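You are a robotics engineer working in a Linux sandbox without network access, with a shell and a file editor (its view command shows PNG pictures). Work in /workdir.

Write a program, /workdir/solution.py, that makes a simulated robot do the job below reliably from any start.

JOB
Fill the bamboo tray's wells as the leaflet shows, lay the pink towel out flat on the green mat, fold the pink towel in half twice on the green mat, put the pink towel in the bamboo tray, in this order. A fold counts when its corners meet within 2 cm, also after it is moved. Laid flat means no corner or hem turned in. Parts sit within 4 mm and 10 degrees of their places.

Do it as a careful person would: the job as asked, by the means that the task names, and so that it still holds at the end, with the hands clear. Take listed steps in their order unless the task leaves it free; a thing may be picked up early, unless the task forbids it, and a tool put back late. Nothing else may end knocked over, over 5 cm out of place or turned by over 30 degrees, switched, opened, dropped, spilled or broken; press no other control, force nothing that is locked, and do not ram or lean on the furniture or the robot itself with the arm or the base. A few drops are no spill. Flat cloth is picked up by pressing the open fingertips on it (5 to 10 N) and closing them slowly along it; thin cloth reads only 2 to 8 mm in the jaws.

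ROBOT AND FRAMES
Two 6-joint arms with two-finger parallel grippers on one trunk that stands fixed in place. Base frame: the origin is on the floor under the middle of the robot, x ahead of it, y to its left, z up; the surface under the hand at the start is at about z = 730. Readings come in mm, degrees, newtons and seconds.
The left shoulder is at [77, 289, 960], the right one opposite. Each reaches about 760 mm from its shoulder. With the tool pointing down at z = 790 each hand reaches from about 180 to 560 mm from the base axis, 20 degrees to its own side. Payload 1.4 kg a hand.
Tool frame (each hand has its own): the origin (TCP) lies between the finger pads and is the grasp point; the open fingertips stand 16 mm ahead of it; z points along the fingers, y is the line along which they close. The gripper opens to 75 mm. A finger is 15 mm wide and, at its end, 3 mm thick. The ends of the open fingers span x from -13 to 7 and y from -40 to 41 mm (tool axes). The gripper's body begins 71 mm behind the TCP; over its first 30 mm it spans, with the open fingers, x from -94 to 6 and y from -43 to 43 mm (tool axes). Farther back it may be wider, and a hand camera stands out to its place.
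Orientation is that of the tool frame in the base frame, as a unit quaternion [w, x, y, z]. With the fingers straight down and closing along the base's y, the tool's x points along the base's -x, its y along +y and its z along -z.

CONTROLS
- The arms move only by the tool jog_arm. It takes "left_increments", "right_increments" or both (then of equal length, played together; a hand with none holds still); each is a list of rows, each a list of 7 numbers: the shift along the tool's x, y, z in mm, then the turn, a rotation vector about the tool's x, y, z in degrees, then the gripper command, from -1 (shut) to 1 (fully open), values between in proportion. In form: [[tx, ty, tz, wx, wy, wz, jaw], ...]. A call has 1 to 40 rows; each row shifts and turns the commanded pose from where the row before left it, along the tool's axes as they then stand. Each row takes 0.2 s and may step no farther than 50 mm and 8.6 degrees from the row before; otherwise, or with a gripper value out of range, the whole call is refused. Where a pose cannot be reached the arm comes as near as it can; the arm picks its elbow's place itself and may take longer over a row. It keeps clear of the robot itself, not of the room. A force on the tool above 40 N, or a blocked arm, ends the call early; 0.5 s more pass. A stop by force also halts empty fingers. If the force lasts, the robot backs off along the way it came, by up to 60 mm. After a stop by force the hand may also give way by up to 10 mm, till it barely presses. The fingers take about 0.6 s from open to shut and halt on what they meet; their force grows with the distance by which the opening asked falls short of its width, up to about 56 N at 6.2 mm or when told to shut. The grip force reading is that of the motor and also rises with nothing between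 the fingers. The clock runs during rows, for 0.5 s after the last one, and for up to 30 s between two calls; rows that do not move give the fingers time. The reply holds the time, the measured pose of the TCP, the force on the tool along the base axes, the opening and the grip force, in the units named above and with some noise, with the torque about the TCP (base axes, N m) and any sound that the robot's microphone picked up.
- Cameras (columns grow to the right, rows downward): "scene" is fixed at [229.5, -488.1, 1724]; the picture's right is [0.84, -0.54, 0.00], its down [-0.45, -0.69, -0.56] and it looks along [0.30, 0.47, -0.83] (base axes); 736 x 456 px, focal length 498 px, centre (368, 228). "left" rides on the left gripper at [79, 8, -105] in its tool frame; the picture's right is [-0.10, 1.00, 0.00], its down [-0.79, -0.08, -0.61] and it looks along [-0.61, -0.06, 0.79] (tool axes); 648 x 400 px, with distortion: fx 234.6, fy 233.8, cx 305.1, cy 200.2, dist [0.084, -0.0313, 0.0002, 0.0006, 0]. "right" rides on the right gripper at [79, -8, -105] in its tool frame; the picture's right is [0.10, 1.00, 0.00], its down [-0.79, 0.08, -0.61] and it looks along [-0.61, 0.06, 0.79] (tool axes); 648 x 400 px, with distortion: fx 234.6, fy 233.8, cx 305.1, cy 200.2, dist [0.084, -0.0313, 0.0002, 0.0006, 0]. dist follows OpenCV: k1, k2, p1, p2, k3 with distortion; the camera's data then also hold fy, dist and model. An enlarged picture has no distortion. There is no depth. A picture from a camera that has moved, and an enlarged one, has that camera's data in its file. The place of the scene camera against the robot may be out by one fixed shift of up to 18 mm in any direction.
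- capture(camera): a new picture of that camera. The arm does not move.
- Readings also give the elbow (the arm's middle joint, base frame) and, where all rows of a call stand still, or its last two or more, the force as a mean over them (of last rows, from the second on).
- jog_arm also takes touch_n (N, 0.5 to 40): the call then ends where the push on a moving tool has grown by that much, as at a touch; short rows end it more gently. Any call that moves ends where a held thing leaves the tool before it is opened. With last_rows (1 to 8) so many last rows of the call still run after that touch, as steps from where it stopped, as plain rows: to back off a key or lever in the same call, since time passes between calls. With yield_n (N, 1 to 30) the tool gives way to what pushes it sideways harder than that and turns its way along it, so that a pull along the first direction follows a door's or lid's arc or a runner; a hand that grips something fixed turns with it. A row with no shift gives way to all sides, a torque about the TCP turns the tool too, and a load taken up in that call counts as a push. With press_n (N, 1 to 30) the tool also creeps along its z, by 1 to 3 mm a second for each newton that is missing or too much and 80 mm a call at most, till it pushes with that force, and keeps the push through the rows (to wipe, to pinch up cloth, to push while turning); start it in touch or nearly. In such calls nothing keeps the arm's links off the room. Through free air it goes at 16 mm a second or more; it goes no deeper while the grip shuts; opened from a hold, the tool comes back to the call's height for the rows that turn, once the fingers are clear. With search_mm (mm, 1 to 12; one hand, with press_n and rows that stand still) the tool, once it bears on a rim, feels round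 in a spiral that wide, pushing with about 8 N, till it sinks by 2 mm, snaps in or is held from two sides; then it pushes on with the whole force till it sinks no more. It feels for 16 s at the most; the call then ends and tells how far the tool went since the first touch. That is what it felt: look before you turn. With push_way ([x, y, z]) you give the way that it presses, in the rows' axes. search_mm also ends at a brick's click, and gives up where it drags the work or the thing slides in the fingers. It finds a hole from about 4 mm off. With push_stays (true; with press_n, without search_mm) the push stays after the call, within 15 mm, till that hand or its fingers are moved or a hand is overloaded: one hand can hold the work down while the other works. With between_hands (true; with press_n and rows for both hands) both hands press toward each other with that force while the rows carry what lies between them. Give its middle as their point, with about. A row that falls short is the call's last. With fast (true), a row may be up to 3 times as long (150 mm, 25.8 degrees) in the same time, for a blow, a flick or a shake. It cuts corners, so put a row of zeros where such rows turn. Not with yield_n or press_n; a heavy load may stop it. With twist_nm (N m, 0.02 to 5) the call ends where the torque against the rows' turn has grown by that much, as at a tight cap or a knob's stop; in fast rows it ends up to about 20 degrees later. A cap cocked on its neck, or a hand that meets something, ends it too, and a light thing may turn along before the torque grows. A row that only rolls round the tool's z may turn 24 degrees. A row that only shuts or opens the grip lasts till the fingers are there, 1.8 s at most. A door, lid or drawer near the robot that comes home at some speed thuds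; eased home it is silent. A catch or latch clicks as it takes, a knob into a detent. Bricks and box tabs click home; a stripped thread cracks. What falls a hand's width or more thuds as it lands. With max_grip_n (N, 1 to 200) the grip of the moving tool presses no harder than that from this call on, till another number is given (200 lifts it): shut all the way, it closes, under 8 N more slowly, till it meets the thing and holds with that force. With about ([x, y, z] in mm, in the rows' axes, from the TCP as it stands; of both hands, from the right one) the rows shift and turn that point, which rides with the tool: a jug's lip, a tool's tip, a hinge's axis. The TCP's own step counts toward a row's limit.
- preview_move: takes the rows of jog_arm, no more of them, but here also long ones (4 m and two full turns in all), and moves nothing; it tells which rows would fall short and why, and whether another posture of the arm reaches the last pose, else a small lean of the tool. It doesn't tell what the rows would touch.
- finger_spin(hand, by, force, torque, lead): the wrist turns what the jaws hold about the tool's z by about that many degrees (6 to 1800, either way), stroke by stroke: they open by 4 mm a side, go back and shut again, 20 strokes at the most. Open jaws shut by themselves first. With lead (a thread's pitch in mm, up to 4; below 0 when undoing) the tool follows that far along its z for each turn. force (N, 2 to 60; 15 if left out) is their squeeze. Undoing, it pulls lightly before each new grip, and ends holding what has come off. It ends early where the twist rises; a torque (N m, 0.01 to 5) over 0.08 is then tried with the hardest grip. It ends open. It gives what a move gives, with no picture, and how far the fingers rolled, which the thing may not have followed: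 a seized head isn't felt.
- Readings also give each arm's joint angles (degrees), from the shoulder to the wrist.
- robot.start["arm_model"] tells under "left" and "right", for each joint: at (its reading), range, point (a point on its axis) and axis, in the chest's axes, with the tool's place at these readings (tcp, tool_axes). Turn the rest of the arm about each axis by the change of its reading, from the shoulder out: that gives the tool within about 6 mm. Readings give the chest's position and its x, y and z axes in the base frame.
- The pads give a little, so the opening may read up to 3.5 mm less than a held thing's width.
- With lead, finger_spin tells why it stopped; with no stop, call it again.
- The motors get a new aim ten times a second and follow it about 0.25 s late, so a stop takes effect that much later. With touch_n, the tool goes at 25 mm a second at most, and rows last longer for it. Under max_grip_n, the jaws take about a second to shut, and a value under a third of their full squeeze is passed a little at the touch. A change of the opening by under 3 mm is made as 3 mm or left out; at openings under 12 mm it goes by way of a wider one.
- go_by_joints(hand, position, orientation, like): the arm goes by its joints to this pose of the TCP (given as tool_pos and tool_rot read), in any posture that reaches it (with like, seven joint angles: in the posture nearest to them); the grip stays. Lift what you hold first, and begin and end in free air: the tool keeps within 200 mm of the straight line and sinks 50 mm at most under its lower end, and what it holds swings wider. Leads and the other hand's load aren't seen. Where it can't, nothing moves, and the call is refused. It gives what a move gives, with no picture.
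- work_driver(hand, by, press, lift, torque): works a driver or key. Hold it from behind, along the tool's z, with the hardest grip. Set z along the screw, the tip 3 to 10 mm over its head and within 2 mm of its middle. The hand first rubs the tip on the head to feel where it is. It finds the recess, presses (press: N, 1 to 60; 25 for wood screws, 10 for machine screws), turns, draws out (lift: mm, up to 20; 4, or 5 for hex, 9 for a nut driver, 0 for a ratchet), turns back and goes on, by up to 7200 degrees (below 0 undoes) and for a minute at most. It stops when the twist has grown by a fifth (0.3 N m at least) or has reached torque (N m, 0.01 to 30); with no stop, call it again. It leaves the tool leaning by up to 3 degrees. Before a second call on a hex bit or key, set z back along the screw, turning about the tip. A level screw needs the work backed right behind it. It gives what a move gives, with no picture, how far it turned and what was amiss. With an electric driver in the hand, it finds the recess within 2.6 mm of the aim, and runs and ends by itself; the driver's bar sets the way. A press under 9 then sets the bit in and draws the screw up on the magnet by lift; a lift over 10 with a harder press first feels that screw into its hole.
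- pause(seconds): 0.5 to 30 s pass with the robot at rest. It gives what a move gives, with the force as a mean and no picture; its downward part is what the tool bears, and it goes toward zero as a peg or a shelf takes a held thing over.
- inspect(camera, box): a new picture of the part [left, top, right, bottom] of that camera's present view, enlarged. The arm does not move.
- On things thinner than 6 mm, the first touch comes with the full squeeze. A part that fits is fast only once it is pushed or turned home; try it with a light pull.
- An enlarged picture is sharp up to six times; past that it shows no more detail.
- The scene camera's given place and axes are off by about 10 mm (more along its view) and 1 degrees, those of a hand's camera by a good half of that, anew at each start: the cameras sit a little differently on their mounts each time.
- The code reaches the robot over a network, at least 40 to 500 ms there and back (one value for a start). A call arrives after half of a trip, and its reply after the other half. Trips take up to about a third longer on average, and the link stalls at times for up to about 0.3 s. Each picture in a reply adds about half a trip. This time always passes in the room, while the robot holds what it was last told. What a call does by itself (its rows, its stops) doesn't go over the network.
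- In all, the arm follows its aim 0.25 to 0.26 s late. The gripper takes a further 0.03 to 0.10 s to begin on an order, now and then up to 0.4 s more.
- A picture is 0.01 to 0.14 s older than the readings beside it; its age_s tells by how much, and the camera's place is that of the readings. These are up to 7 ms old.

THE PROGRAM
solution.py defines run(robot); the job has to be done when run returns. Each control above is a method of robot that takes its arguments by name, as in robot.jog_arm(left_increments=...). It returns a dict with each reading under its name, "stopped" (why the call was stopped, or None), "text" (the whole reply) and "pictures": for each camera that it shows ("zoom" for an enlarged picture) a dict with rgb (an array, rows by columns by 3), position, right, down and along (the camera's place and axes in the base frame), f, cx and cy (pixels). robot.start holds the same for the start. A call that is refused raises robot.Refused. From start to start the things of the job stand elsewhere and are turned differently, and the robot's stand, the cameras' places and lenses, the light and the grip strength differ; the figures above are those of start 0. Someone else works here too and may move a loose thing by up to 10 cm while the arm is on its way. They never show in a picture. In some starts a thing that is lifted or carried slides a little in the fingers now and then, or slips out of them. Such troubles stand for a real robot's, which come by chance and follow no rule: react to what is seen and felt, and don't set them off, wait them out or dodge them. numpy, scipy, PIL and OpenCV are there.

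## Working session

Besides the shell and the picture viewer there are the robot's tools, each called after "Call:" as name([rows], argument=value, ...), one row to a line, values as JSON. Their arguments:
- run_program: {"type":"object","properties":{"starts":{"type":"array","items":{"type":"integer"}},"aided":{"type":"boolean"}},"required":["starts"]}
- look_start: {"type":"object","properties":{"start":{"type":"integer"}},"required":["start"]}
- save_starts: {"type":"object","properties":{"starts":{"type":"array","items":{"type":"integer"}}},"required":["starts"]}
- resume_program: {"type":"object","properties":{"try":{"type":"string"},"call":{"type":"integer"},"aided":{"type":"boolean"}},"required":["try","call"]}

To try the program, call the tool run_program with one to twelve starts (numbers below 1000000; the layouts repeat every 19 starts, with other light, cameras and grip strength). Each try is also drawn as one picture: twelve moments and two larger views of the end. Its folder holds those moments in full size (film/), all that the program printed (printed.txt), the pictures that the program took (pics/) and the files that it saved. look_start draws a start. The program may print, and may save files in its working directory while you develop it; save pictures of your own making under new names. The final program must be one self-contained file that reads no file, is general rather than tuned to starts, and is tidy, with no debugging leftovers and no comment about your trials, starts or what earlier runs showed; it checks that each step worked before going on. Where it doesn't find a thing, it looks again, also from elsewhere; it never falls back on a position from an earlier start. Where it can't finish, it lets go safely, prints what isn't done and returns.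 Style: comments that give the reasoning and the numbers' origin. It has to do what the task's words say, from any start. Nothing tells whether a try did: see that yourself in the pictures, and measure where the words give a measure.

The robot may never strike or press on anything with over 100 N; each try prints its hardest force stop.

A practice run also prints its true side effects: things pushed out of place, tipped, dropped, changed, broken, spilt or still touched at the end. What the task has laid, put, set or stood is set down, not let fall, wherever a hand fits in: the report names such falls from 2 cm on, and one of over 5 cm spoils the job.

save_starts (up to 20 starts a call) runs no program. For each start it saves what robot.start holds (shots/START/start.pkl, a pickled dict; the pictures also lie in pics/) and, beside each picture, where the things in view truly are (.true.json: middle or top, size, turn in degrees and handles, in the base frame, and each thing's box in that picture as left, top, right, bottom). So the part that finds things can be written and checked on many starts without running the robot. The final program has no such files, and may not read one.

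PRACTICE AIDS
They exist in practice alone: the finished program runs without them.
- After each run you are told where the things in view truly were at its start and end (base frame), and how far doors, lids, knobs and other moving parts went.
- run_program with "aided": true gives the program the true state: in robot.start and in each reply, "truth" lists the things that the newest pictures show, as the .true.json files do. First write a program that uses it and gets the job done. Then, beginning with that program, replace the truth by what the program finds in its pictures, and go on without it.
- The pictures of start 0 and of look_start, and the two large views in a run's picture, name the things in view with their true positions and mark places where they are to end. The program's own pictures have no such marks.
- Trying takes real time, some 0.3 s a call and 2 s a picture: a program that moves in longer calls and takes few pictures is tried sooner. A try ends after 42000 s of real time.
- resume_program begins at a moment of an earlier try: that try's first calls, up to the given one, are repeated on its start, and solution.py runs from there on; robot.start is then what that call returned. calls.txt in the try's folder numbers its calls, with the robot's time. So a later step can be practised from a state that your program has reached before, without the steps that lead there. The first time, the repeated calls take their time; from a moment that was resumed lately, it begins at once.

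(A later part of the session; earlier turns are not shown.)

```bash
cd /workdir && cat p6_cloth.py
```

```text
# ---------------------------------------------------------------------------------------------
# Handling cloth. Places here are those of the point between the fingertips.
# ---------------------------------------------------------------------------------------------

TIP = vec(-3, 0, TIP_AHEAD)  # the middle of the fingers' ends, in tool axes
LEANS = sorted(np.arange(-40, 76, 2.5), key=abs)
HOVER = 100.0  # over the mat, and so over the parts in their wells


def tip_pose(point, axes):
    return point - axes @ TIP, axes


def tip_of(rig, hand):
    place, axes = rig.pose(hand)
    return place + axes @ TIP


def within_reach(rig, hand, point, axes):
    """The pose with the fingertips at the point, leaned away from the shoulder or toward it, and
    if need be turned, no more than the arm needs."""
    best = -3, None  # the joints' limits and the margins allow for that much
    for swing, angle in itertools.product((0, -15, 15, -30, 30), LEANS):
        pose = tip_pose(point, leaning(turn(Z * swing) @ axes, point - ARM_BASE[hand], angle))
        best = max(best, (rig.room(hand, *pose), pose), key=lambda option: option[0])
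        if best[0] > 1:
            break
    if best[1] is None:
        note("unreachable", hand, point, bearing(-axes[:, 0]))  # DEV
        raise Trouble(f"the towel's way is out of the {hand} arm's reach")
    return best[1]


def carry(rig, paths, speed, **options):
    """Leads fingertips through (point, axes) waypoints. Cloth does not mind how the hand leans,
    so the axes give way wherever the arm could not follow otherwise."""
    keys = {hand: [(tip_of(rig, hand), rig.pose(hand)[1]), *path] for hand, path in paths.items()}
    legs = np.max([[length(b[0] - a[0]) for a, b in zip(path, path[1:])]
                   for path in keys.values()], 0)
    poses = {hand: [within_reach(rig, hand, a + part * (b - a),
                                 a_axes @ turn(part * turn_vector(a_axes.T @ b_axes)))
                    for (a, a_axes), (b, b_axes), leg in zip(path, path[1:], legs)
                    for part in np.linspace(0, 1, 2 + int(leg / 50))[1:]]
             for hand, path in keys.items()}
    return rig.move(poses, speed, **options)


def holds_cloth(rig, *hands):
    """Empty jaws read 0 mm; a single hem in them reads 2 mm."""
    return all(1 < rig.width[hand] < 20 for hand in hands)


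def bring(rig, paths, speed, **options):
    """carry() for hands that hold the towel. True if they arrived and still hold it."""
    return carry(rig, paths, speed, **options) and holds_cloth(rig, *paths)


def raise_cloth(rig, hands, height):
    """Lifts what has just been pinched. Pressing leaves the command a degree or two off the hand,
    which would throw a long call off by a centimetre; this short one brings the two together."""
    return bring(rig, {hand: [(at_height(tip_of(rig, hand), MAT_Z + height), rig.pose(hand)[1])]
                       for hand in hands}, 70)


def let_go(rig, hands, opening=44):
    """Opens slowly and draws the fingers out along their length, so that the pinched ridge can
    unroll behind them; then rises clear."""
    rig.grip({hand: np.linspace(0, opening, 4)[1:].clip(min(rig.width[hand], opening)) for hand in hands})
    back = {hand: tip_of(rig, hand) - 45 * rig.pose(hand)[1][:, 2] + 15 * Z for hand in hands}
    carry(rig, {hand: [(back[hand], rig.pose(hand)[1])] for hand in hands}, 60)
    carry(rig, {hand: [(back[hand] + 75 * Z, rig.pose(hand)[1])] for hand in hands}, 150)


Pinch = collections.namedtuple("Pinch", "cost hand point axes")


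def plan_pinch(rig, hand, point, heading, leeway=0, pitch=0, lean=0 * Z):
    """The tool axes nearest to this heading and pitch with which the hand can pinch at the point;
    the cost is how many degrees off they are, and infinite if there are none. Both fingertips
    must bear, so the hand is only rolled by what `lean` (degrees along a way) asks for."""
    options = [(abs(swing) * 0.6 + abs(tilt - pitch), swing, tilt)
               for swing in range(-leeway, leeway + 1, 10) for tilt in range(-30, 41, 5)]
    for cost, swing, tilt in sorted(options):
        axes = leaning(attitude(heading + swing, tilt), lean, length(lean))
        if all(rig.room(hand, *tip_pose(at_height(point, MAT_Z + up), axes)) > 1 for up in (5, HOVER)):
            return Pinch(cost, hand, at_height(point, MAT_Z), axes)
    return Pinch(math.inf, hand, point, None)


def pinch(rig, cloth, plan, opening, force, radius, aim=lambda picture, point: point):
    """Looks from close by whether the towel still lies as it did within `radius` of the planned
    point, presses the open fingertips on it and closes them slowly along it. Gives how far the
    towel lay off; None if it has been moved away or if the jaws stay empty."""
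    _, hand, point, axes = plan
    rig.travel({hand: tip_pose(point + HOVER * Z, axes)}, {hand: FULL_OPENING}, rest=2)
    picture = rig.look(hand)
    shift = cloth.shift_seen(picture, point, radius)
    if shift is None:
        return None
    shift = aim(picture, point + shift) - point
    # A finger's end reaches 10 mm to either side of its middle, so pitch makes one edge lower.
    above = tip_pose(point + shift + (18 + 10 * abs(axes[2, 0]) + opening / 2 * abs(axes[2, 1])) * Z, axes)
    rig.move({hand: [above]}, 120, {hand: opening})
    rig.settle({hand: above}, within=1.5, tries=2)
    dev_pinch(rig, hand, "above", point + shift)  # DEV
    for _ in range(4):  # friction can slow the creep, so it goes on till the hand sinks no more
        before = tip_of(rig, hand)[2]
        press_down(rig, hand, force, [opening] * 8)
        if tip_of(rig, hand)[2] > before - 1.5 or tip_of(rig, hand)[2] < MAT_Z + 2:
            break
    dev_pinch(rig, hand, "pressed", point + shift)  # DEV
    # The ridge collapsing between the fingers can pass for a thing lost, which ends the call.
    openings = np.linspace(opening, 0, 9)[1:]
    while len(openings) and not press_down(rig, hand, force, openings):
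        openings = openings[1:][openings[1:] < rig.width[hand] - 2]
    dev_pinch(rig, hand, "shut", point + shift)  # DEV
    return shift if holds_cloth(rig, hand) else None


def release(rig):
    """Ends a move that has not gone as planned: whatever is still held is lowered to the mat, and
    the hands let go and rise clear."""
    holding = [hand for hand in HANDS if holds_cloth(rig, hand)]
    if any(tip_of(rig, hand)[2] > MAT_Z + 45 for hand in holding):
        carry(rig, {hand: [(at_height(tip_of(rig, hand), MAT_Z + 40),
                            attitude(bearing(-rig.pose(hand)[1][:, 0])))] for hand in holding}, 100)
    low = [hand for hand in HANDS if rig.width[hand] < 20 or tip_of(rig, hand)[2] < MAT_Z + 80]
    if low:
        let_go(rig, low)


# ---------------------------------------------------------------------------------------------
# Laying the towel out. The work frame has its origin under the middle of the flat towel's near
# hem, and the mat's axes.
# ---------------------------------------------------------------------------------------------

def tray_gap(rig, points):
    """The least distance of the points from the tray, in plan."""
    return length(np.maximum(abs(from_base(rig.calibration.tray, points)[:, :2]) - TRAY_HALF, 0)).min()


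def footprint(work):
    return to_base(work, [(u, v, MAT_Z) for u in np.linspace(0, TOWEL_SHORT, 7)
                          for v in np.linspace(-TOWEL_LONG / 2, TOWEL_LONG / 2, 7)])


def work_frame(rig):
    """The near hem lies 25 mm inside the mat, and no nearer than x = 258, where a hand's camera
    would meet the robot's beam. With the middle at y = 145 the left hand reaches the towel's right
    end to fold it and the right hand its middle to take it away; the tray may force it leftward."""
    mat = rig.calibration.mat
    u, v, _ = from_base(mat, (258, 145, 0))
    for v in np.arange(min(v, MAT_HALF[1] - 235), MAT_HALF[1] - 225, 5):
        work = to_base(mat, (max(u, 25 - MAT_HALF[0]), v, 0)) + mat[2] * Z
        if tray_gap(rig, footprint(work)) > 15:
            break
    return work


def plan_tip(rig, hand, tip, outward):
    """A heap's tip is pinched across its bisector, with the hand facing `outward` or the heap; in
    the latter case it is pitched forward, to keep the fingers' sloping backs off the heap."""
    return plan_pinch(rig, hand, tip.point + 22 * tip.inward,
                      bearing(tip.inward) + 180 * outward, 80, 0 if outward else 20)


def pinch_tip(rig, cloth, tip, plan):
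    """A tip that slips from between the fingers is tried again farther in, with a wider bite."""
    return any(pinch(rig, cloth, plan._replace(point=plan.point + more * tip.inward), 40 + 2 * more, 8, 60)
               is not None for more in (0, 8))


def plan_hem_end(rig, hand, cloth, tip, way, outward):
    """The end of a hem that runs that way from the tip is pinched with the jaws closing along the
    hem, 30 mm from the corner. Squeezed on the bias, the weave would shear instead of rising."""
    way = max([unit(way), *tip.sides], key=lambda side: side @ unit(way) + 0.06 * (side @ unit(way) < 0.9999))
    inside = np.cross(way, Z) * SIDE[hand] * (1 if outward else -1)
    a, b = ((cloth.outline[length(cloth.outline - tip.point) < 70] - tip.point) @ axis for axis in (way, inside))
    a, b = a.min() + 32, min(b[abs(a - a.min() - 32) < 15], default=0)
    # Pitched forward, a fingertip bears on its rear edge, 10 mm behind its middle.
    return plan_pinch(rig, hand, tip.point + a * way + (b + (8 if outward else 18)) * inside,
                      bearing(inside) + 180 * outward, 30, 15)


def tow_goal(rig, hand, start, work, side):
    """Where a corner is towed to: along the near hem's place to the left (side 1) or the right,
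    by 340 mm if the mat, the tray and the arm's reach allow."""
    goals = to_base(work, [(max(5, 293 - work[0]), side * v, MAT_Z) for v in range(100, 340, 10)])
    for goal, farther in zip(goals, goals[1:]):
        if (length(goal - start) > 340 or tray_gap(rig, [farther]) < 35
                or abs(from_base(rig.calibration.mat, farther)[1]) > MAT_HALF[1] - 30
                or length((farther - ARM_BASE[hand])[:2]) > 500):
            break
    return goal


def tow(rig, hand, goal, work):
    """Draws a held corner low over the mat and leaves it at the goal. That pulls the heap out and
    straightens the hem from this corner to the next."""
    start, side = tip_of(rig, hand), np.sign(from_base(work, goal)[1])
    axes = attitude(work[2] - side * (90 if side == SIDE[hand] else 35), 15)
    # Bowing toward the robot, the way draws the heap's far end into reach.
    bend = vec(goal[0], (start[1] + goal[1]) / 2, MAT_Z + 70)
    if bring(rig, {hand: [(bend, axes), (goal + 45 * Z - 25 * side * Y, axes), (goal + 12 * Z, axes)]},
             130, rest=1):
        let_go(rig, [hand], 36)


def spread(rig, work, outward):
    """Lifts the towel by the held ends of a long hem and lays it down with the same face up,
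    dragging it a little so that it comes to lie smooth. The hem that is held ends as the far one
    if the hands face `outward`."""
    def way(*stages):
        # The hem is taut at this span: at each end 42 mm of it are in the jaws or beyond them.
        return {hand: [(to_base(work, (TOWEL_SHORT + 25 - u if outward else u, SIDE[hand] * (TOWEL_LONG / 2 - 42), MAT_Z + z)),
                        attitude(work[2], 15, SIDE[hand] * roll)) for u, z, roll in stages] for hand in HANDS}

    # The hanging hem is to touch down 50 mm beyond its place, if the leaflet leaves room for that.
    far = TOWEL_SHORT + 50
    if rig.leaflet is not None and not outward:
        foot = from_base(work, to_base(rig.leaflet, [(0, v, 0) for v in np.linspace(-1, 1, 15) * LEAFLET_HALF]))
        far = max(TOWEL_SHORT, min([far] + [u - 25 for u, v, _ in foot if abs(v) < TOWEL_LONG / 2 + 30]))
    if (raise_cloth(rig, HANDS, 50)
            and bring(rig, way((170, TOWEL_SHORT + 35, 0), (far, TOWEL_SHORT + 20, 0)), 130, rest=2)
            and dev_span(rig, "hang")  # DEV
            and bring(rig, way((far - 50, 245, 0), (110, 110, 0), (45, 42, 12), (15, 16, 18)), 130, rest=1)):
        dev_span(rig, "laid")  # DEV
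        return let_go(rig, HANDS, 40)
    # If one corner has slipped out, the other is towed aside, so that it does not end in a heap.
    for hand in HANDS:
        if holds_cloth(rig, hand) and not holds_cloth(rig, other(hand)):
            rig.travel({other(hand): rest_pose(other(hand))})
            tow(rig, hand, tow_goal(rig, hand, at_height(work, MAT_Z), work, SIDE[hand]), work)


def lay_out(rig, cloth, work, tried):
    """One move toward a flat towel: both hands spread it if they can take the ends of a long hem;
    otherwise one hand tows the tip that is most like a corner. `tried` holds the places pinched so
    far: they are avoided, and the more there are, the less likely a hem will do."""
    def staleness(*tips):
        return 12 * sum(length(tip.point - point) < 50 for tip in tips for point in tried)

    hems, options = long_hems(cloth), []
    for score, *tips in hems[:4]:
        way = tips[0].point - tips[1].point
        score -= staleness(*tips)
        if score > max(-45 - 8 * len(tried), hems[0][0] - 70) and length(way) > 320 and abs(bearing(way) - 90) < 70:
            outward = np.cross(way, cloth.outline.mean(0) - tips[1].point)[2] > 0
            plans = [plan_hem_end(rig, hand, cloth, tip, -SIDE[hand] * way, outward) for hand, tip in zip(HANDS, tips)]
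            note("PAIR", score, *[tip.point for tip in tips], outward, [p.cost for p in plans])  # DEV
            cost = sum(plan.cost for plan in plans)
            if cost < 110:
                options.append((cost / 2 - score, tips, plans, outward))
    if options:
        _, tips, plans, outward = min(options, key=lambda option: option[0])
        tried += [tip.point for tip in tips]
        rig.travel({"right": rest_pose("right")})
        if all(any(pinch(rig, cloth, plan, opening, 8, 70) is not None for opening in (44, 54)) for plan in plans):
            spread(rig, work, outward)
        return
    # A corner is sharp and sticks far out. It should go a long way, and away from the heap.
    for tip, (hand, side) in itertools.product(cloth.tips(), (("right", -1), ("left", -1), ("left", 1))):
        goal = tow_goal(rig, hand, tip.point, work, side)
        cost = (tip.blunt + staleness(tip) - length(cloth.outline - tip.point).max()
                + max(0, 340 - length(goal - tip.point))**2 / 300 + 25 * (hand == "left") + 25 * (side > 0)
                - 70 * unit(goal - tip.point) @ unit(tip.point - cloth.outline.mean(0)))
        if not near_other(hand, tip.point):
            options += [(cost + plan.cost / 2, tip, plan, goal)
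                        for plan in (plan_tip(rig, hand, tip, outward) for outward in (False, True))]
    cost, tip, plan, goal = min(options, key=lambda option: option[0], default=[math.inf] * 4)
    if cost == math.inf:
        raise Trouble("no hand can reach a corner of the towel")
    note("TOW", plan.hand, plan.point, goal, bearing(-plan.axes[:, 0]))  # DEV
    tried.append(tip.point)
    rig.travel({other(plan.hand): rest_pose(other(plan.hand))})
    if pinch_tip(rig, cloth, tip, plan) and raise_cloth(rig, [plan.hand], 40):
        tow(rig, plan.hand, goal, work)


# ---------------------------------------------------------------------------------------------
# Folding it and putting it away
# ---------------------------------------------------------------------------------------------

def fold_along(rig, cloth, sheet, work):
    """The first fold. Each hand pinches the middle of a short hem; lifted, the halves hang side by
    side, and they are laid down away from the robot. False if the hands cannot reach the hems."""
    def middle(picture, point):
        """An error here counts twice in the fold, so the hem is measured again from close by."""
        points = Plan(point[:2] - 200, point[:2] + 200, 1).points(MAT_Z + LAYER - 1)
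        pink, bare, glare, _ = sort_cloth(picture, points, rig.calibration.mat)
        hem = points[ndimage.binary_opening((pink | glare) & ~bare, np.ones((3, 3)))] - point
        hem = hem[abs(hem @ sheet.along) < 11] @ sheet.across
        note("HEM", hem.min(), hem.max())  # DEV
        whole = len(hem) and abs(np.ptp(hem) - TOWEL_SHORT) < 16
        return point + (hem.min() + hem.max()) / 2 * sheet.across if whole else point

    plans = [plan_pinch(rig, hand, end - 13 * SIDE[hand] * sheet.along, bearing(-SIDE[hand] * sheet.along))
             for hand, end in zip(HANDS, sheet.corners.mean(1)[::-1])]
    if max(plan.cost for plan in plans) == math.inf:
        return False
    rig.travel({"right": rest_pose("right")})
    if all(pinch(rig, cloth, plan, 50, 8, 260, middle) is not None for plan in plans):
        span = length((tip_of(rig, "left") - tip_of(rig, "right"))[:2])

        def way(*stages):
            return {hand: [(to_base(work, (u, SIDE[hand] * span / 2, MAT_Z + z)),
                            leaning(attitude(work[2] - 90 * SIDE[hand]), -toward(work[2]), lean))
                           for u, z, lean in stages] for hand in HANDS}

        # The hems graze the mat at first, so that they trail instead of curling under. The top
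        # layer is on the inside of the bend at the jaws and gains 9 mm there; leaning lessens that.
        if (raise_cloth(rig, HANDS, 40) and raise_cloth(rig, HANDS, 160)
                and bring(rig, way((-30, 155, 0)), 110, rest=3)
                and dev_hang(rig)  # DEV
                and bring(rig, way((-15, 136, 0), (70, 105, 5), (120, 62, 18), (150, 36, 28), (170, 14, 32)), 110, rest=1)):
            dev_f1(rig, "down")  # DEV
            let_go(rig, HANDS, 40)
    return True


FLAP_INSET, FLAP_OPENING, FLAP_SIDE = 32, 52, 55


def fold_across(rig, cloth, strip):
    """The second fold. The left hand pinches a ridge across both layers at the strip's right end
    and turns that end over onto the left one. False if it cannot reach."""
    # The strip is a little bowed, so each end is reckoned from its own hem.
    hems = unit(strip.corners[:, 1] - strip.corners[:, 0])
    alongs, (start, goal) = np.cross(Z, hems), strip.corners[:, 0] + FLAP_SIDE * hems
    plan = plan_pinch(rig, "left", start + FLAP_INSET * alongs[0], bearing(hems[0]))
    if plan.cost == math.inf:
        return False
    rig.travel({"right": rest_pose("right")})
    shift = pinch(rig, cloth, plan, FLAP_OPENING, 10, 200)
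    if shift is None:
        return True
    # Let go, the ridge and the flap beyond it unroll by their length less 9 mm that slipped under
    # the fingertips. The more the hand has leaned over, the less the two layers part in doing so:
    # 13 mm at 55 degrees, which is all that the gripper's body allows at the table. The ridge has
    # also drawn the corners 8 mm toward the jaws.
    start = plan.point + shift
    goal = goal - (FLAP_INSET + FLAP_OPENING / 2 - 7) * alongs[1] - 3 * hems[1]

    def way(goal, *stages):
        return {"left": [(start + part * (goal - start) + z * Z,
                          leaning(attitude(bearing(hem)), np.cross(hem, Z), lean))
                         for part, z, lean in stages for hem in [hems[0] + part * (hems[1] - hems[0])]]}

    # The pinch and the turning shove the strip about by a centimetre or two, so its left end is
    # looked at again when the hand is nearly there.
    shift = shift - 8 * hems[1] - 8 * alongs[1]
    if not (bring(rig, {"left": [(start + 12 * alongs[0] + 35 * Z, plan.axes)]}, 70)
            and bring(rig, way(goal + shift, (0.2, 88, 16), (0.45, 110, 38), (0.75, 82, 55), (0.9, 52, 55), (0.99, 36, 55)),
                      100, rest=2)):
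        return True
    seen = cloth.shift_seen(rig.look("left"), strip.corners[1, 0] + shift, 50, shift)
    dev_end(rig, strip, cloth, shift, seen)  # DEV
    shift = shift if seen is None else seen
    if bring(rig, way(goal + shift, (1, 23, 55)), 40, rest=1):
        rig.settle({"left": within_reach(rig, "left", *way(goal + shift, (1, 23, 55))["left"][0])}, 2, 2)
        note("W", rig.width["left"], tip_of(rig, "left") - goal - shift); dev_look(rig, "down", strip.along)  # DEV
        let_go(rig, ["left"])
        dev_look(rig, "unrolled", strip.along)  # DEV
        comb(rig, strip.corners[1, 0] + shift + 45 * hems[1], alongs[1])
    return True


def comb(rig, end, along):
    """Passes the shut fingers just above the packet's top and up over its hems. That turns out a
    flap that has stayed turned in, and does not touch one that lies flat."""
    axes = leaning(attitude(bearing(along) - 90), along, 15)
    rig.grip({"left": 0})
    carry(rig, {"left": [(end - 120 * along + z * Z, axes) for z in (95, 45)]}, 130)
    carry(rig, {"left": [(end + step * along + z * Z, axes)
                         for step, z in ((-105, 29), (-62, 29), (-38, 42), (-10, 56), (0, 100))]}, 60)


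def slide_packet(rig, packet, work):
    """The left hand presses its open fingertips on the packet and slides it toward the right hand,
    turning it till its hems face that arm. Cloth clings to cloth more than to the mat, so the
    layers move as one."""
    first = bearing(packet.along)
    turned = wrap(-135 - first)
    for y in range(130, 300, 15):
        stages = [(packet.middle + part * (vec(work[0] + 150, y, MAT_Z) - packet.middle), part * turned)
                  for part in np.linspace(0, 1, 7)]
        if tray_gap(rig, np.vstack([circle(place, 130, 16)[:, 0] for place, _ in stages])) > 5:
            break

    def poses(heading, z):
        return [tip_pose(place + z * Z, attitude(heading + angle)) for place, angle in stages]

    heading = max(range(-180, 180, 15), key=lambda h: min(rig.room("left", *pose) for pose in poses(h, 15)))
    rig.travel({"left": poses(heading, HOVER)[0], "right": rest_pose("right")}, {"left": FULL_OPENING})
    rig.move({"left": poses(heading, 4 * LAYER + 10)[:1]}, 120)
    press_down(rig, "left", 3, [FULL_OPENING] * 8)
    note("SLIDE", stages[-1], heading, tip_of(rig, "left"))  # DEV
    rig.move({"left": poses(heading, tip_of(rig, "left")[2] - MAT_Z)[1:]}, 140, press_n=3)
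    note("SLID", tip_of(rig, "left"), rig.reply["left_ft_force"])  # DEV
    rig.shift({"left": 90 * Z}, 120)
    return stages[-1][0], toward(first + turned)


def plan_packet(rig, packet):
    """The packet is taken by its four hems, which keeps its corners together; by its crease it
    would fan open. One fingertip bears on top of it and the other, by a lean of 12 degrees, on the
    mat 5 mm before the hems. Gives the pinch, and the headings of the packet, hems first, as it
    lies and as it is to lie in the tray; they count on from each other the way the wrist can turn."""
    point, tray, options = packet.corners[1].mean(0) - 32 * packet.along, rig.calibration.tray, []
    for side, end in itertools.product((90, -90), (90, -90)):
        plans, headings = [], []
        for at, angle in ((point, bearing(packet.along)), (to_base(tray, (0, -26, 0)), tray[2] + end)):
            plans.append(plan_pinch(rig, "right", at, angle + side, lean=-12 * toward(angle)))
            radial = bearing(at - ARM_BASE["right"])
            headings.append(radial + wrap(angle + side - radial) - side)
        # The crease, which is let down first, had better hang at the end away from the parts.
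        options.append((plans[0].cost + min(plans[1].cost, 60) / 2 + 20 * (end < 0), plans[0], side, *headings))
    return min(options, key=lambda option: option[0])[1:]


def carry_packet(rig, cloth, packet, plan, side, first, last):
    """Lifts the packet till it hangs clear of the parts, and lays it into the tray crease first."""
    def stage(crease, heading, ahead, z):
        return (at_height(crease + ahead * toward(heading), MAT_Z + z),
                leaning(attitude(heading + side), -toward(heading), 12))

    # Four layers in a ridge read 11 to 13 mm; with less, the lowest has been left behind.
    rig.travel({"left": rest_pose("left")})
    if pinch(rig, cloth, plan, 74, 8, 200) is None or rig.width["right"] < 9 or not raise_cloth(rig, ["right"], 35):
        return packet.middle, packet.along
    # The middle of the tray's floor is at v = -26. The fingertips end 155 mm from the crease.
    goal = to_base(rig.calibration.tray, (0, -26, MAT_Z))
    start, end = packet.corners[0].mean(0), goal - 106 * toward(last)
    way = [stage(start, first, 140, 90), stage(start, first, 90, 155), stage(start, first, 50, 215)]
    way += [stage(start + part * (end - start), first + part * (last - first), 50 * (1 - part), 240)
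            for part in (0.2, 0.4, 0.6, 0.8, 1)]
    if (bring(rig, {"right": way}, 130, rest=3)
            and bring(rig, {"right": [stage(end, last, ahead, z) for ahead, z in
                                      ((10, 175), (40, 140), (85, 105), (133, 60), (155, 27))]}, 100, rest=1)):
        note("W", rig.width["right"])  # DEV
        let_go(rig, ["right"], 54)
        dev_look(rig, "free", toward(last), "right")  # DEV
    return goal, toward(last)


def in_tray(rig, cloth):
    u, v, _ = from_base(rig.calibration.tray, cloth.outline).T
    note("INTRAY", u.min(), u.max(), v.min(), v.max())  # DEV
    return max(abs(u).max() - TRAY_HALF[0], -v.min() - TRAY_HALF[1], v.max() - RACK_FROM_V - 10) < 20


def put_away(rig, cloth, packet, work):
    """Takes the packet into the tray, or else within reach of the hand that can. Gives where its
    middle is then, and the way from its crease to its hems."""
    plan, *headings = plan_packet(rig, packet)
    note("PUT", plan.cost, *headings)  # DEV
    if plan.cost > 15:
        return slide_packet(rig, packet, work)
    return carry_packet(rig, cloth, packet, plan, *headings)


def fold_towel(rig, expected, stop=4, moves=12):
    """Lays the towel out, folds it twice and puts it in the tray. It is looked at after every move,
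    and its outline tells whether to go on, to try that move again, or to begin anew."""
    # Bounds of the long and the short sides and of a corner's gap after each step. A fold that is
    # 2 cm off makes the outline 1 cm larger.
    shapes = (((390, 430), (258, 290), 13), ((395, 430), (122, 156), 18), ((185, 240), (122, 175), 30))
    done, way, tried = 0, Y, []
    for hand in HANDS:  # told only to shut, the jaws often halt on the ridge with a fifth of that
        rig.grip({hand: FULL_OPENING}, max_grip_n=50)
    for _ in range(moves):
        cloth = see_towel(rig, expected, 2**min(done, 2))
        sheet, work = Sheet(cloth, way), work_frame(rig)
        dev_sheet(rig, done, cloth, sheet)  # DEV
        if done == 3:
            view_tray(rig)
            if in_tray(rig, cloth):
                return
        if done < 3 and sheet.measures(*shapes[done]):
            done += 1
        elif done and not sheet.measures(*shapes[done - 1]):
            done = 0
        if done >= stop: return  # DEV
        expected, way = footprint(work), Y
        try:
            if done == 3:
                middle, way = put_away(rig, cloth, sheet, work)
                expected = circle(middle, 130, 12)[:, 0]
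            elif done == 2 and fold_across(rig, cloth, sheet):
                expected = circle(sheet.middle + 100 * sheet.along, 130, 12)[:, 0]
            elif done == 1 and fold_along(rig, cloth, sheet, work):
                expected = expected[:28] + 45 * toward(work[2])
            else:
                done = 0
                lay_out(rig, cloth, work, tried)
        except Trouble as trouble:  # the next look shows what has come of it
            note("TROUBLE", trouble)  # DEV
            pass
        release(rig)
    raise Trouble("the towel does not come to lie as it should")
```

```bash
cd /workdir && cat p5_towel.py && cat p9_run.py && cat p0_doc.py && cat exphead.py && cat devhead.py
```

```text
# ---------------------------------------------------------------------------------------------
# Seeing the towel
# ---------------------------------------------------------------------------------------------

TOWEL_LONG, TOWEL_SHORT = 418.0, 276.0  # measured on the towel lying flat
LAYER = 6.0  # what each layer adds to the folded towel's height

Tip = collections.namedtuple("Tip", "index point inward angle blunt sides square")


def sort_cloth(picture, points, mat):
    """Masks of the points that show the towel's pink, bare ground, glare on the mat (which only
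    the towel is bright enough for), and anything at all."""
    view = picture.colours(points) * ~behind_beam(points, picture.place)[..., None]
    u, v, _ = from_base(mat, points).transpose(2, 0, 1)
    glare = ((view[..., 0] > 240) & (view[..., 2] >= view[..., 1])
             & (in_box(u, v, MAT_HALF[0] - 15, MAT_HALF[1] - 15) > 0))
    pale = ndimage.binary_erosion((is_pale(view) > 0.7) & (is_pink(view) < 0.1) & ~glare,
                                  iterations=2)  # blurred edges are pale too, but thin
    bare = (is_mat(view) > 0.6) | (is_wood(view) > 0.8) | pale
    return np.array([is_pink(view) > 0.3, bare, glare, view.max(-1) > 8])


def evenly(line, step):
    """A closed line, smoothed a little and with its points `step` apart."""
    line = ndimage.gaussian_filter1d(line, 1.0, axis=0, mode="wrap")
    line = np.vstack([line, line[:1]])
    along = np.r_[0, np.cumsum(length(np.diff(line, axis=0)))]
    return np.stack([np.interp(np.arange(0, along[-1], step), along, k) for k in line.T], 1)


class Cloth:
    """The towel's footprint at the height z: what some picture shows pink and none shows bare,
    so that several views carve away what a heap's height adds to each."""

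    def __init__(self, pictures, mat, z):
        plan = Plan(mat[:2] - (350, 490), mat[:2] + (350, 490), 2)
        points = plan.points(z)
        pink, bare, glare, seen = np.any([sort_cloth(p, points, mat) for p in pictures], 0)
        labels, count = ndimage.label(ndimage.binary_opening((pink | glare) & ~bare, np.ones((3, 3))))
        self.area, self.z, self.mat = 0.0, z, mat.copy()
        if not count:
            return
        mask = labels == 1 + np.argmax(ndimage.sum(pink, labels, range(1, count + 1)))
        mask = ndimage.binary_fill_holes(ndimage.binary_closing(mask, np.ones((3, 3))))
        contour = max(cv2.findContours(np.uint8(mask), cv2.RETR_EXTERNAL, cv2.CHAIN_APPROX_NONE)[0],
                      key=len)[:, 0]
        self.area = mask.sum() * plan.cell**2
        self.whole = (ndimage.binary_dilation(mask, iterations=3) & ~mask & ~seen).sum() < 12
        self.outline = evenly(points[contour[:, 1], contour[:, 0]], 2.0)

    def tips(self):
        """Where the outline comes to a point, judged over 30 mm to either side. `blunt` is the
        angle over 10 mm: about 110 degrees for a true corner, and more for a rounded fold."""
        line = self.outline
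        before, after, *close = (unit(np.roll(line, k, 0) - line) for k in (15, -15, 5, -5))
        inward = unit(before + after)
        angle, blunt = (np.degrees(np.arccos(np.clip((a * b).sum(1), -1, 1)))
                        for a, b in ((before, after), close))
        blunt = ndimage.minimum_filter1d(blunt, 5, mode="wrap")
        winding = np.cross(line, np.roll(line, -1, 0))[:, 2].sum()
        angle[np.cross(after, before)[:, 2] * winding < 0] = 180  # a notch is no tip
        sharpest = (angle == ndimage.minimum_filter1d(angle, 21, mode="wrap")) & (angle < 140)
        tips = []
        for k in np.flatnonzero(sharpest):
            # A corner that lies out has two straight hems, 80 mm long at least, at a right angle.
            hems = [line.take(k + way * np.arange(5, 41), 0, mode="wrap") for way in (-1, 1)]
            sides = [unit(hem[-1] - hem[0]) for hem in hems]
            bow = max(abs(np.cross(hem - hem[0], side)[:, 2]).max() for hem, side in zip(hems, sides))
            square = ramp(abs(sides[0] @ sides[1]), 0.4, 0.15) * ramp(bow, 8, 3)
            tips.append(Tip(k, line[k], inward[k], angle[k], blunt[k], sides, square))
        return tips

    def shift_seen(self, picture, point, radius, expected=0 * Z):
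        """How far off a picture from close by shows the outline around a point to be, the nearest
        parts counting most; None if no shift within 25 mm of the expected one makes it fit."""
        plan, most = Plan(point[:2] - radius, point[:2] + radius + 0.5, 1), 25
        pink, bare, _, _ = sort_cloth(picture, plan.points(self.z), self.mat)
        votes = (1.0 * pink - bare) / (1 + (2.5 * length(plan.xy - point[:2]) / radius) ** 4)
        inside = np.full(np.array(votes.shape) + 2 * most, -1, np.float32)
        cv2.fillPoly(inside, [np.int32(((self.outline + expected)[:, :2] - plan.low + most)[:, ::-1].round())], 1)
        misfit = (abs(votes).sum() - cv2.matchTemplate(inside, np.float32(votes), cv2.TM_CCORR)) / 2
        shifts = most - np.indices(misfit.shape).transpose(1, 2, 0)
        best = np.unravel_index(np.argmin(misfit + min(4, radius / 20) * length(shifts)), misfit.shape)
        note("shift", shifts[best], misfit[best] / radius, abs(votes).sum() / radius**2)  # DEV
        fits = misfit[best] < 14 * radius and abs(shifts[best]).max() < most
        return vec(*shifts[best], 0) + expected if fits else None


class Sheet:
    """The four sides that fit a Cloth's outline best; dragging bows a hem by a centimetre, so
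    long sides are parabolas. `along` is the direction of the longer two that is nearest to a given
    way; `across` points to the right of it. corners[a][b] is at the end -along (a = 0) or +along
    (a = 1), and on the side -across or +across."""

    def __init__(self, cloth, way):
        _, (first, second), angle = cv2.minAreaRect(np.float32(cloth.outline[:, :2]))
        along = toward(angle + 90 * (second > first))
        along *= 1 if along @ way > 0 else -1
        axes = np.stack([along, np.cross(along, Z)])
        local = cloth.outline @ axes.T
        low, high = local.min(0), local.max(0)
        local, half = (local - (low + high) / 2), (high - low) / 2
        nearest = np.argmin(half - abs(local), 1)
        sides, self.waviness = {}, 0.0
        for k, side in itertools.product((0, 1), (0, 1)):
            some = local[(nearest == k) & ((local[:, k] > 0) == side) & (abs(local[:, 1 - k]) < half[1 - k] - 20)]
            sides[k, side] = np.poly1d(np.polyfit(some[:, 1 - k], some[:, k], 1 + (half[1 - k] > 120))
                                       if len(some) > 10 else 0)
            self.waviness = max([self.waviness, *abs(sides[k, side](some[:, 1 - k]) - some[:, k])])
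        self.corners = np.zeros((2, 2, 3))
        for a, b in itertools.product((0, 1), (0, 1)):
            meet = vec(0, 0)
            for k in (0, 1) * 3:
                meet[k] = np.clip(sides[k, (a, b)[k]](meet[1 - k]), -half[k] - 30, half[k] + 30)
            self.corners[a, b] = ((low + high) / 2 + meet) @ axes + MAT_Z * Z
        self.middle = self.corners.mean((0, 1))
        self.lengths = length(self.corners[1] - self.corners[0])
        self.widths = length(self.corners[:, 1] - self.corners[:, 0])
        self.along = unit((self.corners[1] - self.corners[0]).sum(0))
        self.across = np.cross(self.along, Z)
        # A corner that is turned in leaves a gap between the outline and where its sides meet.
        self.gaps = length((cloth.outline[:, None, None] - self.corners)[..., :2]).min(0)

    def measures(self, lengths, widths, gap):
        """Whether both long and both short sides lie within these bounds and no corner is missing."""
        return (all(lengths[0] < side < lengths[1] for side in self.lengths)
                and all(widths[0] < side < widths[1] for side in self.widths)
                and max(self.gaps.max(), self.waviness) < gap)


def long_hems(cloth):
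    """Pairs of tips, the left one first, by how likely they are the ends of a long hem: about as
    far apart as that hem is long, with the outline running straight from one to the other, and
    best of all square corners whose sides point at each other. A likely pair scores over -50."""
    def likelihood(pair):
        way = pair[0].point - pair[1].point
        first, last = sorted(tip.index for tip in pair)
        aside = np.roll(abs(np.cross(cloth.outline - pair[0].point, unit(way))[:, 2]), -first)
        bow = min(aside[:last - first].max(), aside[last - first:].max())
        score = -max(0.7 * (TOWEL_LONG - 10 - length(way)), 2.5 * (length(way) - TOWEL_LONG - 10), 0)
        score -= 1.5 * max(bow - 20, 0)
        for tip in pair:
            aligned = max(abs(side @ unit(way)) for side in tip.sides)
            score += 40 * tip.square * ramp(aligned, 0.85, 0.97) - max(tip.angle - 100, 0) / 2
        return score

    pairs = itertools.combinations(sorted(cloth.tips(), key=lambda tip: -tip.point[1]), 2)
    return sorted(((likelihood(pair), *pair) for pair in pairs), key=lambda entry: -entry[0])


def see_towel(rig, expected, layers=1):
    """Looks at the towel where it is expected, from at least two sides and until all of its
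    outline has been seen. If it is not there, the whole mat is searched."""
    mat, pictures = rig.calibration.mat, []
    thirds = [to_base(mat, [(u - 60, v + dv, MAT_Z) for u in (-200, 0, 150) for dv in (-150, 150)])
              for v in (250, -250, 0)]
    for _ in range(7):
        pictures.append(look_over(rig, expected, pictures))
        cloth = Cloth(pictures, rig.calibration.mat, MAT_Z + min(layers * LAYER - 1, 16))
        if cloth.area > 0.08 * TOWEL_LONG * TOWEL_SHORT:
            expected = cloth.outline[::15]
            if cloth.whole and len(pictures) >= 2 + (layers == 1 and cloth.area < 0.4 * TOWEL_LONG * TOWEL_SHORT):
                keep("cloth", pictures[-1], outline=cloth.outline, tips=[tuple(t)[1:] for t in cloth.tips()], area=cloth.area)  # DEV
                return cloth
        elif thirds:
            expected = thirds.pop(0)
    raise Trouble("the towel cannot be seen whole")


# ---------------------------------------------------------------------------------------------
# The job
# ---------------------------------------------------------------------------------------------

def run(robot):
    rig = Rig(robot)
    rig = make_rig(robot)  # DEV
    left_to_do = "the wells are not all filled, and the towel is not folded and in the tray"
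    try:
        pictures = survey(rig)
        heap = Cloth(pictures, rig.calibration.mat, MAT_Z + LAYER)
        fill_wells(rig)
        left_to_do = "the towel is not folded and in the tray"
        rig.standing = [(0, WELL_V, 100, 20)]
        fold_towel(rig, heap.outline[::15] if heap.area else circle(at_height(heap.mat, MAT_Z), 200, 12)[:, 0])
        print("The job is done.")
    except (Trouble, robot.Refused) as trouble:
        note(_tb.format_exc())  # DEV
        print(f"Not done: {left_to_do} ({trouble}).")
    try:
        release(rig)
        rig.travel({hand: rest_pose(hand) for hand in HANDS}, {hand: FULL_OPENING for hand in HANDS})
    except (Trouble, robot.Refused) as trouble:
        print(f"The hands could not be brought to rest ({trouble}).")
"""Fills the bamboo tray's wells, lays the pink towel out, folds it twice and puts it in the tray.

The arms' readings are some degrees off, so the program first calibrates both arms and their
cameras on the outlines of the mat and the tray, and refines that with every later picture. Each
step is aimed from close by and looked at afterwards; one that did not work is tried again.
Lengths are in mm, angles in degrees, forces in newtons.
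"""
def corners(): return truth('pink towel','own_corners')
def tw(tag):
    if not _D['truth']: return
    C=corners(); note('TOWEL',tag,C.round().astype(int).tolist(),truth('pink towel','lies_open'),'top',truth('pink towel','top_z'),'sides',[int(length(C[i]-C[(i+1)%4])) for i in range(4)],[int(length(C[i]-C[i+2])) for i in range(2)])
def shot(rig,tag,P=None,rad=330):
    scene(rig,tag,corners().mean(0) if P is None else P,rad); tw(tag)
def ccal(rig): return to_base(rig.calibration.mat,corners()-at_height(truth('green mat','top'),0))
def own(rig,hand,tag): keep(tag,rig.snap(hand,(145,50,465,250)))
def park(rig,h): rig.travel({h:mirrored(h,(330,300,1230),0,45,0)})
NAMES=['base coat bottle','colour coat bottle','gloss coat bottle','nail oil bottle','sanding block']
USE_TRUTH=[False]
def dev_in_tray(rig,name):
    """true place of a thing, carried over to the calibration's frame by way of the tray"""
    T=truth('bamboo tray'); tp=vec(T[0],T[1],float(truth('bamboo tray','yaw')))
    for t in _D['truth']:
        if t['name']=='bamboo tray' and 'centre' in t: tp[2]=t['yaw']
    return to_base(rig.calibration.tray,from_base(tp,truth(name)))
def dev_spots(rig,spots,first=0):
    if not _D['truth'] or any(truth(n) is None for n in NAMES): return spots
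    tr=[dev_in_tray(rig,n)-37*Z for n in NAMES[first:first+len(spots)]]
    note('SPOTERR',[((f-t)[:2].round().astype(int).tolist(),round(float(s),2)) for (f,s),t in zip(spots,tr)])
    return [(at_height(t,ground_at(rig.calibration.tray,t)),1) for t in tr] if USE_TRUTH[0] else spots
def dev_held(rig,held,tag,number=None,look=False):
    f=held.foot(); s=''; t=''
    if number is not None: s=(f-well_of(rig.calibration,number))@turn(Z*rig.calibration.tray[2])
    if look and _D['truth']:
        n=NAMES[PARTS.index(held.part)]
        t=('true centre-model',(dev_in_tray(rig,n)-37*Z-f)@rig.pose(held.hand)[1],'tilt',truth(n,'tilt'))
    note('HELD',tag,'w',rig.width[held.hand],held.foot_in_tool if tag=='gripped' else s,'F',rig.reply.get(held.hand+'_ft_force'),*t)
def variant(**d):
    L=open('/workdir/queue.txt').read().strip().split('\n'); open('/workdir/queue.txt','w').write('\n'.join(L[1:]))
    v=eval('dict('+L[0]+')'); note('VAR',v); d.update(v); return type('V',(),d)
def old(rig): rig.calibration.empty_wells=set(range(5)); rig.standing=[(0,0,*TRAY_HALF)]
def quad(tag,ref=0,order=(0,3,2,1),way=Y):
    """corners from bottom to top: (along way, across, height)"""
    C=corners(); s=np.cross(way,Z); P=C[:,:2]; mx=max(length(P[i]-P[j]) for i in range(4) for j in range(4))
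    note('Q',tag,*[(int(round((C[k]-C[ref])@way)),int(round((C[k]-C[ref])@s)),int(C[k][2]-730)) for k in order],'max',int(round(mx)),'ref',C[ref][:2].round())
def dev_quad(tag,way):
    if not _D['truth']: return
    C=corners(); o=np.argsort(C[:,2]); s=np.cross(way,Z); P=C[:,:2]; mx=max(length(P[i]-P[j]) for i in range(4) for j in range(4))
    note('Q',tag,*[(int(round((C[k]-C[o[0]])@way)),int(round((C[k]-C[o[0]])@s)),int(C[k][2]-730)) for k in o],'max',int(round(mx)))
def dev_pinch(rig,hand,tag,p):
    s=''
    if tag!='pressed': keep(tag,rig.snap(hand),tip=tip_of(rig,hand),width=rig.width[hand])
    if _D['truth'] and tag!='above':
        C=ccal(rig); t=tip_of(rig,hand); A=rig.pose(hand)[1]; h=unit(at_height(-A[:,0],0))
        for k in np.argsort(length(C-t))[:2]:
            if length(C[k]-t)<170: s+=f' c{k}'+str(vec((C[k]-t)@h,(C[k]-t)@np.cross(Z,h),C[k][2]-730).round())
    if tag!='above': note('PINCH',hand,tag,tip_of(rig,hand)-p,'w',rig.width[hand],s)
def dev_hang(rig):
    for hand in HANDS:
        keep('hang',rig.snap(hand),tip=tip_of(rig,hand),width=rig.width[hand])
    if not _D['truth']: return True
    for hand in HANDS:
        C=ccal(rig); t=tip_of(rig,hand)
        note('HANG',hand,*[f'c{k}'+str((C[k]-t).round())+f' {length(C[k]-t):.0f}' for k in np.argsort(length(C-t))[:2]])
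    return True
def dev_sheet(rig,done,cloth,sh):
    note('SHEET',done,'area',int(cloth.area/1000),'L',sh.lengths.round(),'W',sh.widths.round(),'gaps',sh.gaps.ravel().round(),'wav',round(float(sh.waviness),1),'mid',sh.middle[:2].round(),'dir',round(bearing(sh.along)))
    if not _D['truth']: return
    tw('seen'); C=corners()
    if done==1:
        for k in np.argsort(C[:,2])[:4]:
            j=min((j for j in range(4) if j!=k),key=lambda j:length(C[j]-C[k]))
            if (C[j][2],j)>(C[k][2],k): note('F1',round(float((C[j]-C[k])@sh.along)),round(float((C[j]-C[k])@sh.across)))
    if done>=2: dev_quad('seen',sh.along)
def dev_look(rig,tag,along,hand='left'):
    if _D['truth']: keep(tag,rig.snap(hand),tip=tip_of(rig,hand),width=rig.width[hand]); dev_quad(tag,along)
def dev_end(rig,strip,cloth,shift,seen):
    if not _D['truth']: return
    C=ccal(rig); k=np.argmin(C[:,2]); A=np.stack([strip.along,strip.across]).T; _KEPT[-1].update(tag='end',tip=tip_of(rig,'left'),width=rig.width['left'])
    note('END','guess',shift@A,'seen',None if seen is None else seen@A,'true',[((C[k]-strip.corners[1,0])@A).round() for k in np.argsort(C[:,2])[:2]])
def qpinch(rig,hand,point,axes,opening,force):
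    rig.travel({hand: tip_pose(point + 60 * Z, axes)}, {hand: opening})
    above = tip_pose(point + (18 + 10 * abs(axes[2, 0]) + opening / 2 * abs(axes[2, 1])) * Z, axes)
    rig.move({hand: [above]}, 120, {hand: opening}); rig.settle({hand: above}, within=1.5, tries=2)
    for _ in range(4):
        before = tip_of(rig, hand)[2]
        press_down(rig, hand, force, [opening] * 8)
        if tip_of(rig, hand)[2] > before - 1.5 or tip_of(rig, hand)[2] < MAT_Z + 2: break
    openings = np.linspace(opening, 0, 9)[1:]
    while len(openings) and not press_down(rig, hand, force, openings):
        openings = openings[1:][openings[1:] < rig.width[hand] - 2]
def dev_regrip(rig,hand,force):
    g=lambda:(rig.width[hand],rig.reply[hand+'_gripper_force'])
    if rig.width[hand]<1 or g()[1]>30: return
    a=g(); rig.grip({hand:0},max_grip_n=45); b=g(); c=None
    if b[1]<30:
        rig.grip({hand:0},max_grip_n=200); press_down(rig,hand,force,[14,0,0]); c=g()
    note('REGRIP',a,b,c)
def dev_fold(rig,tag):
    if not _D['truth']: return True
    C=ccal(rig); s=''
    for h in HANDS:
        t=tip_of(rig,h); ks=[k for k in range(4) if (C[k][1]>C[:,1].mean())==(h=='left')]
        if tag=='hang': _D[h]=sorted(ks,key=lambda k:length(C[k]-t))
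        a,b=_D[h]; s+=f' | {h[0]} w{rig.width[h]} '+(f'held{(C[a]-t).round()} ' if tag in('hang','down') else '')+(f'top-bot {(C[a]-C[b])[:2].round()} z{C[a][2]-730:.0f},{C[b][2]-730:.0f}' if tag in('down','free') else f'low{(C[b]-730*Z).round()}')
    note('FOLD',tag,s)
    if hasattr(rig,'scene0') and tag in _D.get('show',()): scene(rig,tag,at_height(C.mean(0),780),300)
    return True
def dev_below(rig,below):
    if _D['truth']: note('BELOW',*[None if below[h] is None else (below[h]-ccal(rig)[_D[h][1]]).round() for h in HANDS])
def dev_span(rig,tag):
    note('SPAN',tag,length(tip_of(rig,'left')-tip_of(rig,'right')),*[(rig.width[h],rig.reply[h+'_gripper_force'],rig.reply[h+'_ft_force'][1]) for h in HANDS]); tw(tag); return True
def dev_f1(rig,tag):
    note('LEAN',*[round(float(np.degrees(np.arcsin(-rig.pose(h)[1][0,2])))) for h in HANDS])

def dev_views(rig,corner,along):
    if not _D['truth']: return
    dev_quad('combed',along); across=np.cross(along,Z)
    for tag,d,dist,pitch,up in (('A',along-0.45*across,270,0,70),('B',-along+0.6*across,190,15,55),('C',across-0.3*along,170,10,60)):
        d=unit(d); A=attitude(bearing(d),pitch); m=rig.calibration.camera_in_tool('left')[0]
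        P=corner-dist*d-A@m; P[2]=MAT_Z+up+16
        if rig.room('left',P,A)<1: note('noview',tag); continue
        rig.travel({'left':(P+40*Z,A)},{'left':75},rest=0); rig.move({'left':[(P,A)]},rest=2)
        p=rig.look('left'); keep('v'+tag,p)
        pts=[corner+a*along+b*across+z*Z for a in(-70,35) for b in(-35,70) for z in(0,35)]
        keep('z'+tag,rig.close_up(p,pts,2)); rig.shift({'left':60*Z},200)
def last_cloth(run,call,rig):
    K=_pk.load(open(f'/workdir/runs/{run}/kept.pkl','rb')); d=[k for k in K if k['tag']=='cloth' and k['n']<=call][-1]
    c=Cloth.__new__(Cloth); c.outline=d['outline']; c.area=d['area']; c.z=d['outline'][0,2]; c.mat=rig.calibration.mat.copy(); return c
def layers(): 
    if 'order' not in _D: _D['order']=np.argsort(corners()[:,2])
    return _D['order']
def lq(tag,way):
    C=corners(); o=layers(); s=np.cross(way,Z); P=C[:,:2]; mx=max(length(P[i]-P[j]) for i in range(4) for j in range(4))
    note('Q',tag,*[(int(round((C[k]-C[o[0]])@way)),int(round((C[k]-C[o[0]])@s)),int(C[k][2]-730)) for k in o],'max',int(round(mx)))
import pickle as _pk, time as _time, os as _os, traceback as _tb, copy as _copy
import numpy as _np
_np.set_printoptions(suppress=True, linewidth=200, precision=1)
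_LOG=open('log.txt','w'); _KEPT=[]; _STATES={}; _D={'n':0,'t':0,'truth':None,'rig':None,'t0':_time.time()}
def note(*a):
    _LOG.write(f"#{_D['n']} {_D['t']:.0f}s "+' '.join(str(round(x,1)) if isinstance(x,float) else str(x) for x in a)+'\n'); _LOG.flush()
def keep(tag,picture,**extra):
    d={k:v for k,v in picture.__dict__.items() if k!='rgb'}
    d.update(extra); d.update(tag=tag,n=_D['n'],truth=_D['truth'],rgb=picture.rgb.round().astype('uint8'))
    import cv2
    d['rgb']=cv2.imencode('.png',d['rgb'])[1]
    if _D['rig'] is not None: d['state']=_D['rig'].calibration.state.copy()
    _KEPT.append(d)
def truth(name,key='centre'):
    for t in _D['truth'] or []:
        if t['name']==name and key in t: return _np.array(t[key])
class Proxy:
    def __init__(s,robot): s._r=robot; s.start=robot.start; s.Refused=robot.Refused; _D['truth']=robot.start.get('truth')
    def __getattr__(s,name):
        f=getattr(s._r,name)
        def call(**k):
            if _D['rig'] is not None:
                _STATES[_D['n']]=_copy.deepcopy({a:b for a,b in _D['rig'].__dict__.items() if a not in('robot','reply','calibration')}|{'cal':_D['rig'].calibration.__dict__})
            _D['n']+=1; r=f(**k); _D['t']=r.get('t',_D['t'])
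            if r.get('truth'):
                old={(t['name'],'centre' in t):t for t in _D['truth'] or []}; old.update({(t['name'],'centre' in t):t for t in r['truth']}); _D['truth']=list(old.values())
            if name not in('capture','inspect'):
                extra=[l[:170] for l in r['text'].split('\n') if not l.startswith(('left_','right_','chest','t:','right joints','left joints'))]
                hs=[h for h in('left','right') if h+'_increments' in k]
                note('  jog',len(k.get(hs[0]+'_increments')) if hs else name,{a:b for a,b in k.items() if 'incr' not in a} or '',*[f"{h[0]} {r[h+'_tool_pos']} F{r[h+'_ft_force']} w{r[h+'_width']} g{r[h+'_gripper_force']}" for h in hs],extra or '')
            return r
        return call
def scene(rig,tag='scene',P=None,rad=300):
    if P is None: d=rig.robot.capture(camera='scene')['pictures']['scene']; rig.scene0={k:v for k,v in d.items() if k!='rgb'}
    else:
        c=rig.scene0; dd=_np.array(P,float)-c['position']; z=dd@c['along']; u=c['cx']+c['f']*(dd@c['right'])/z; v=c['cy']+c['f']*(dd@c['down'])/z; r=c['f']*rad/z
        u=min(max(u,20),716); v=min(max(v,20),436)
        d=rig.robot.inspect(camera='scene',box=[int(x) for x in(max(0,u-r),max(0,v-r*.62),min(736,u+r),min(456,v+r*.62))])['pictures']['zoom']
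    keep(tag,Picture(d))
def make_rig(robot,resume=None):
    robot=Proxy(robot)
    if resume is None:
        rig=Rig(robot); rig.scene0={k:v for k,v in robot.start['pictures']['scene'].items() if k!='rgb'}
    else:
        st=_pk.load(open(f'/workdir/runs/{resume[0]}/states.pkl','rb'))[resume[1]]
        rig=Rig.__new__(Rig); rig.calibration=Calibration.__new__(Calibration); rig.calibration.__dict__.update(st.pop('cal')); rig.__dict__.update(st); rig.robot=robot; _D['n']=resume[1]
        rig._read(robot.start); rig.aim=dict(rig.joints)
    _D['rig']=rig; return rig
def finish():
    if _D['rig'] is not None: _STATES[_D['n']]=_copy.deepcopy({a:b for a,b in _D['rig'].__dict__.items() if a not in('robot','reply','calibration')}|{'cal':_D['rig'].calibration.__dict__})
    note('real time',_time.time()-_D['t0']); _pk.dump(_KEPT,open('kept.pkl','wb')); _pk.dump(_STATES,open('states.pkl','wb'))
```

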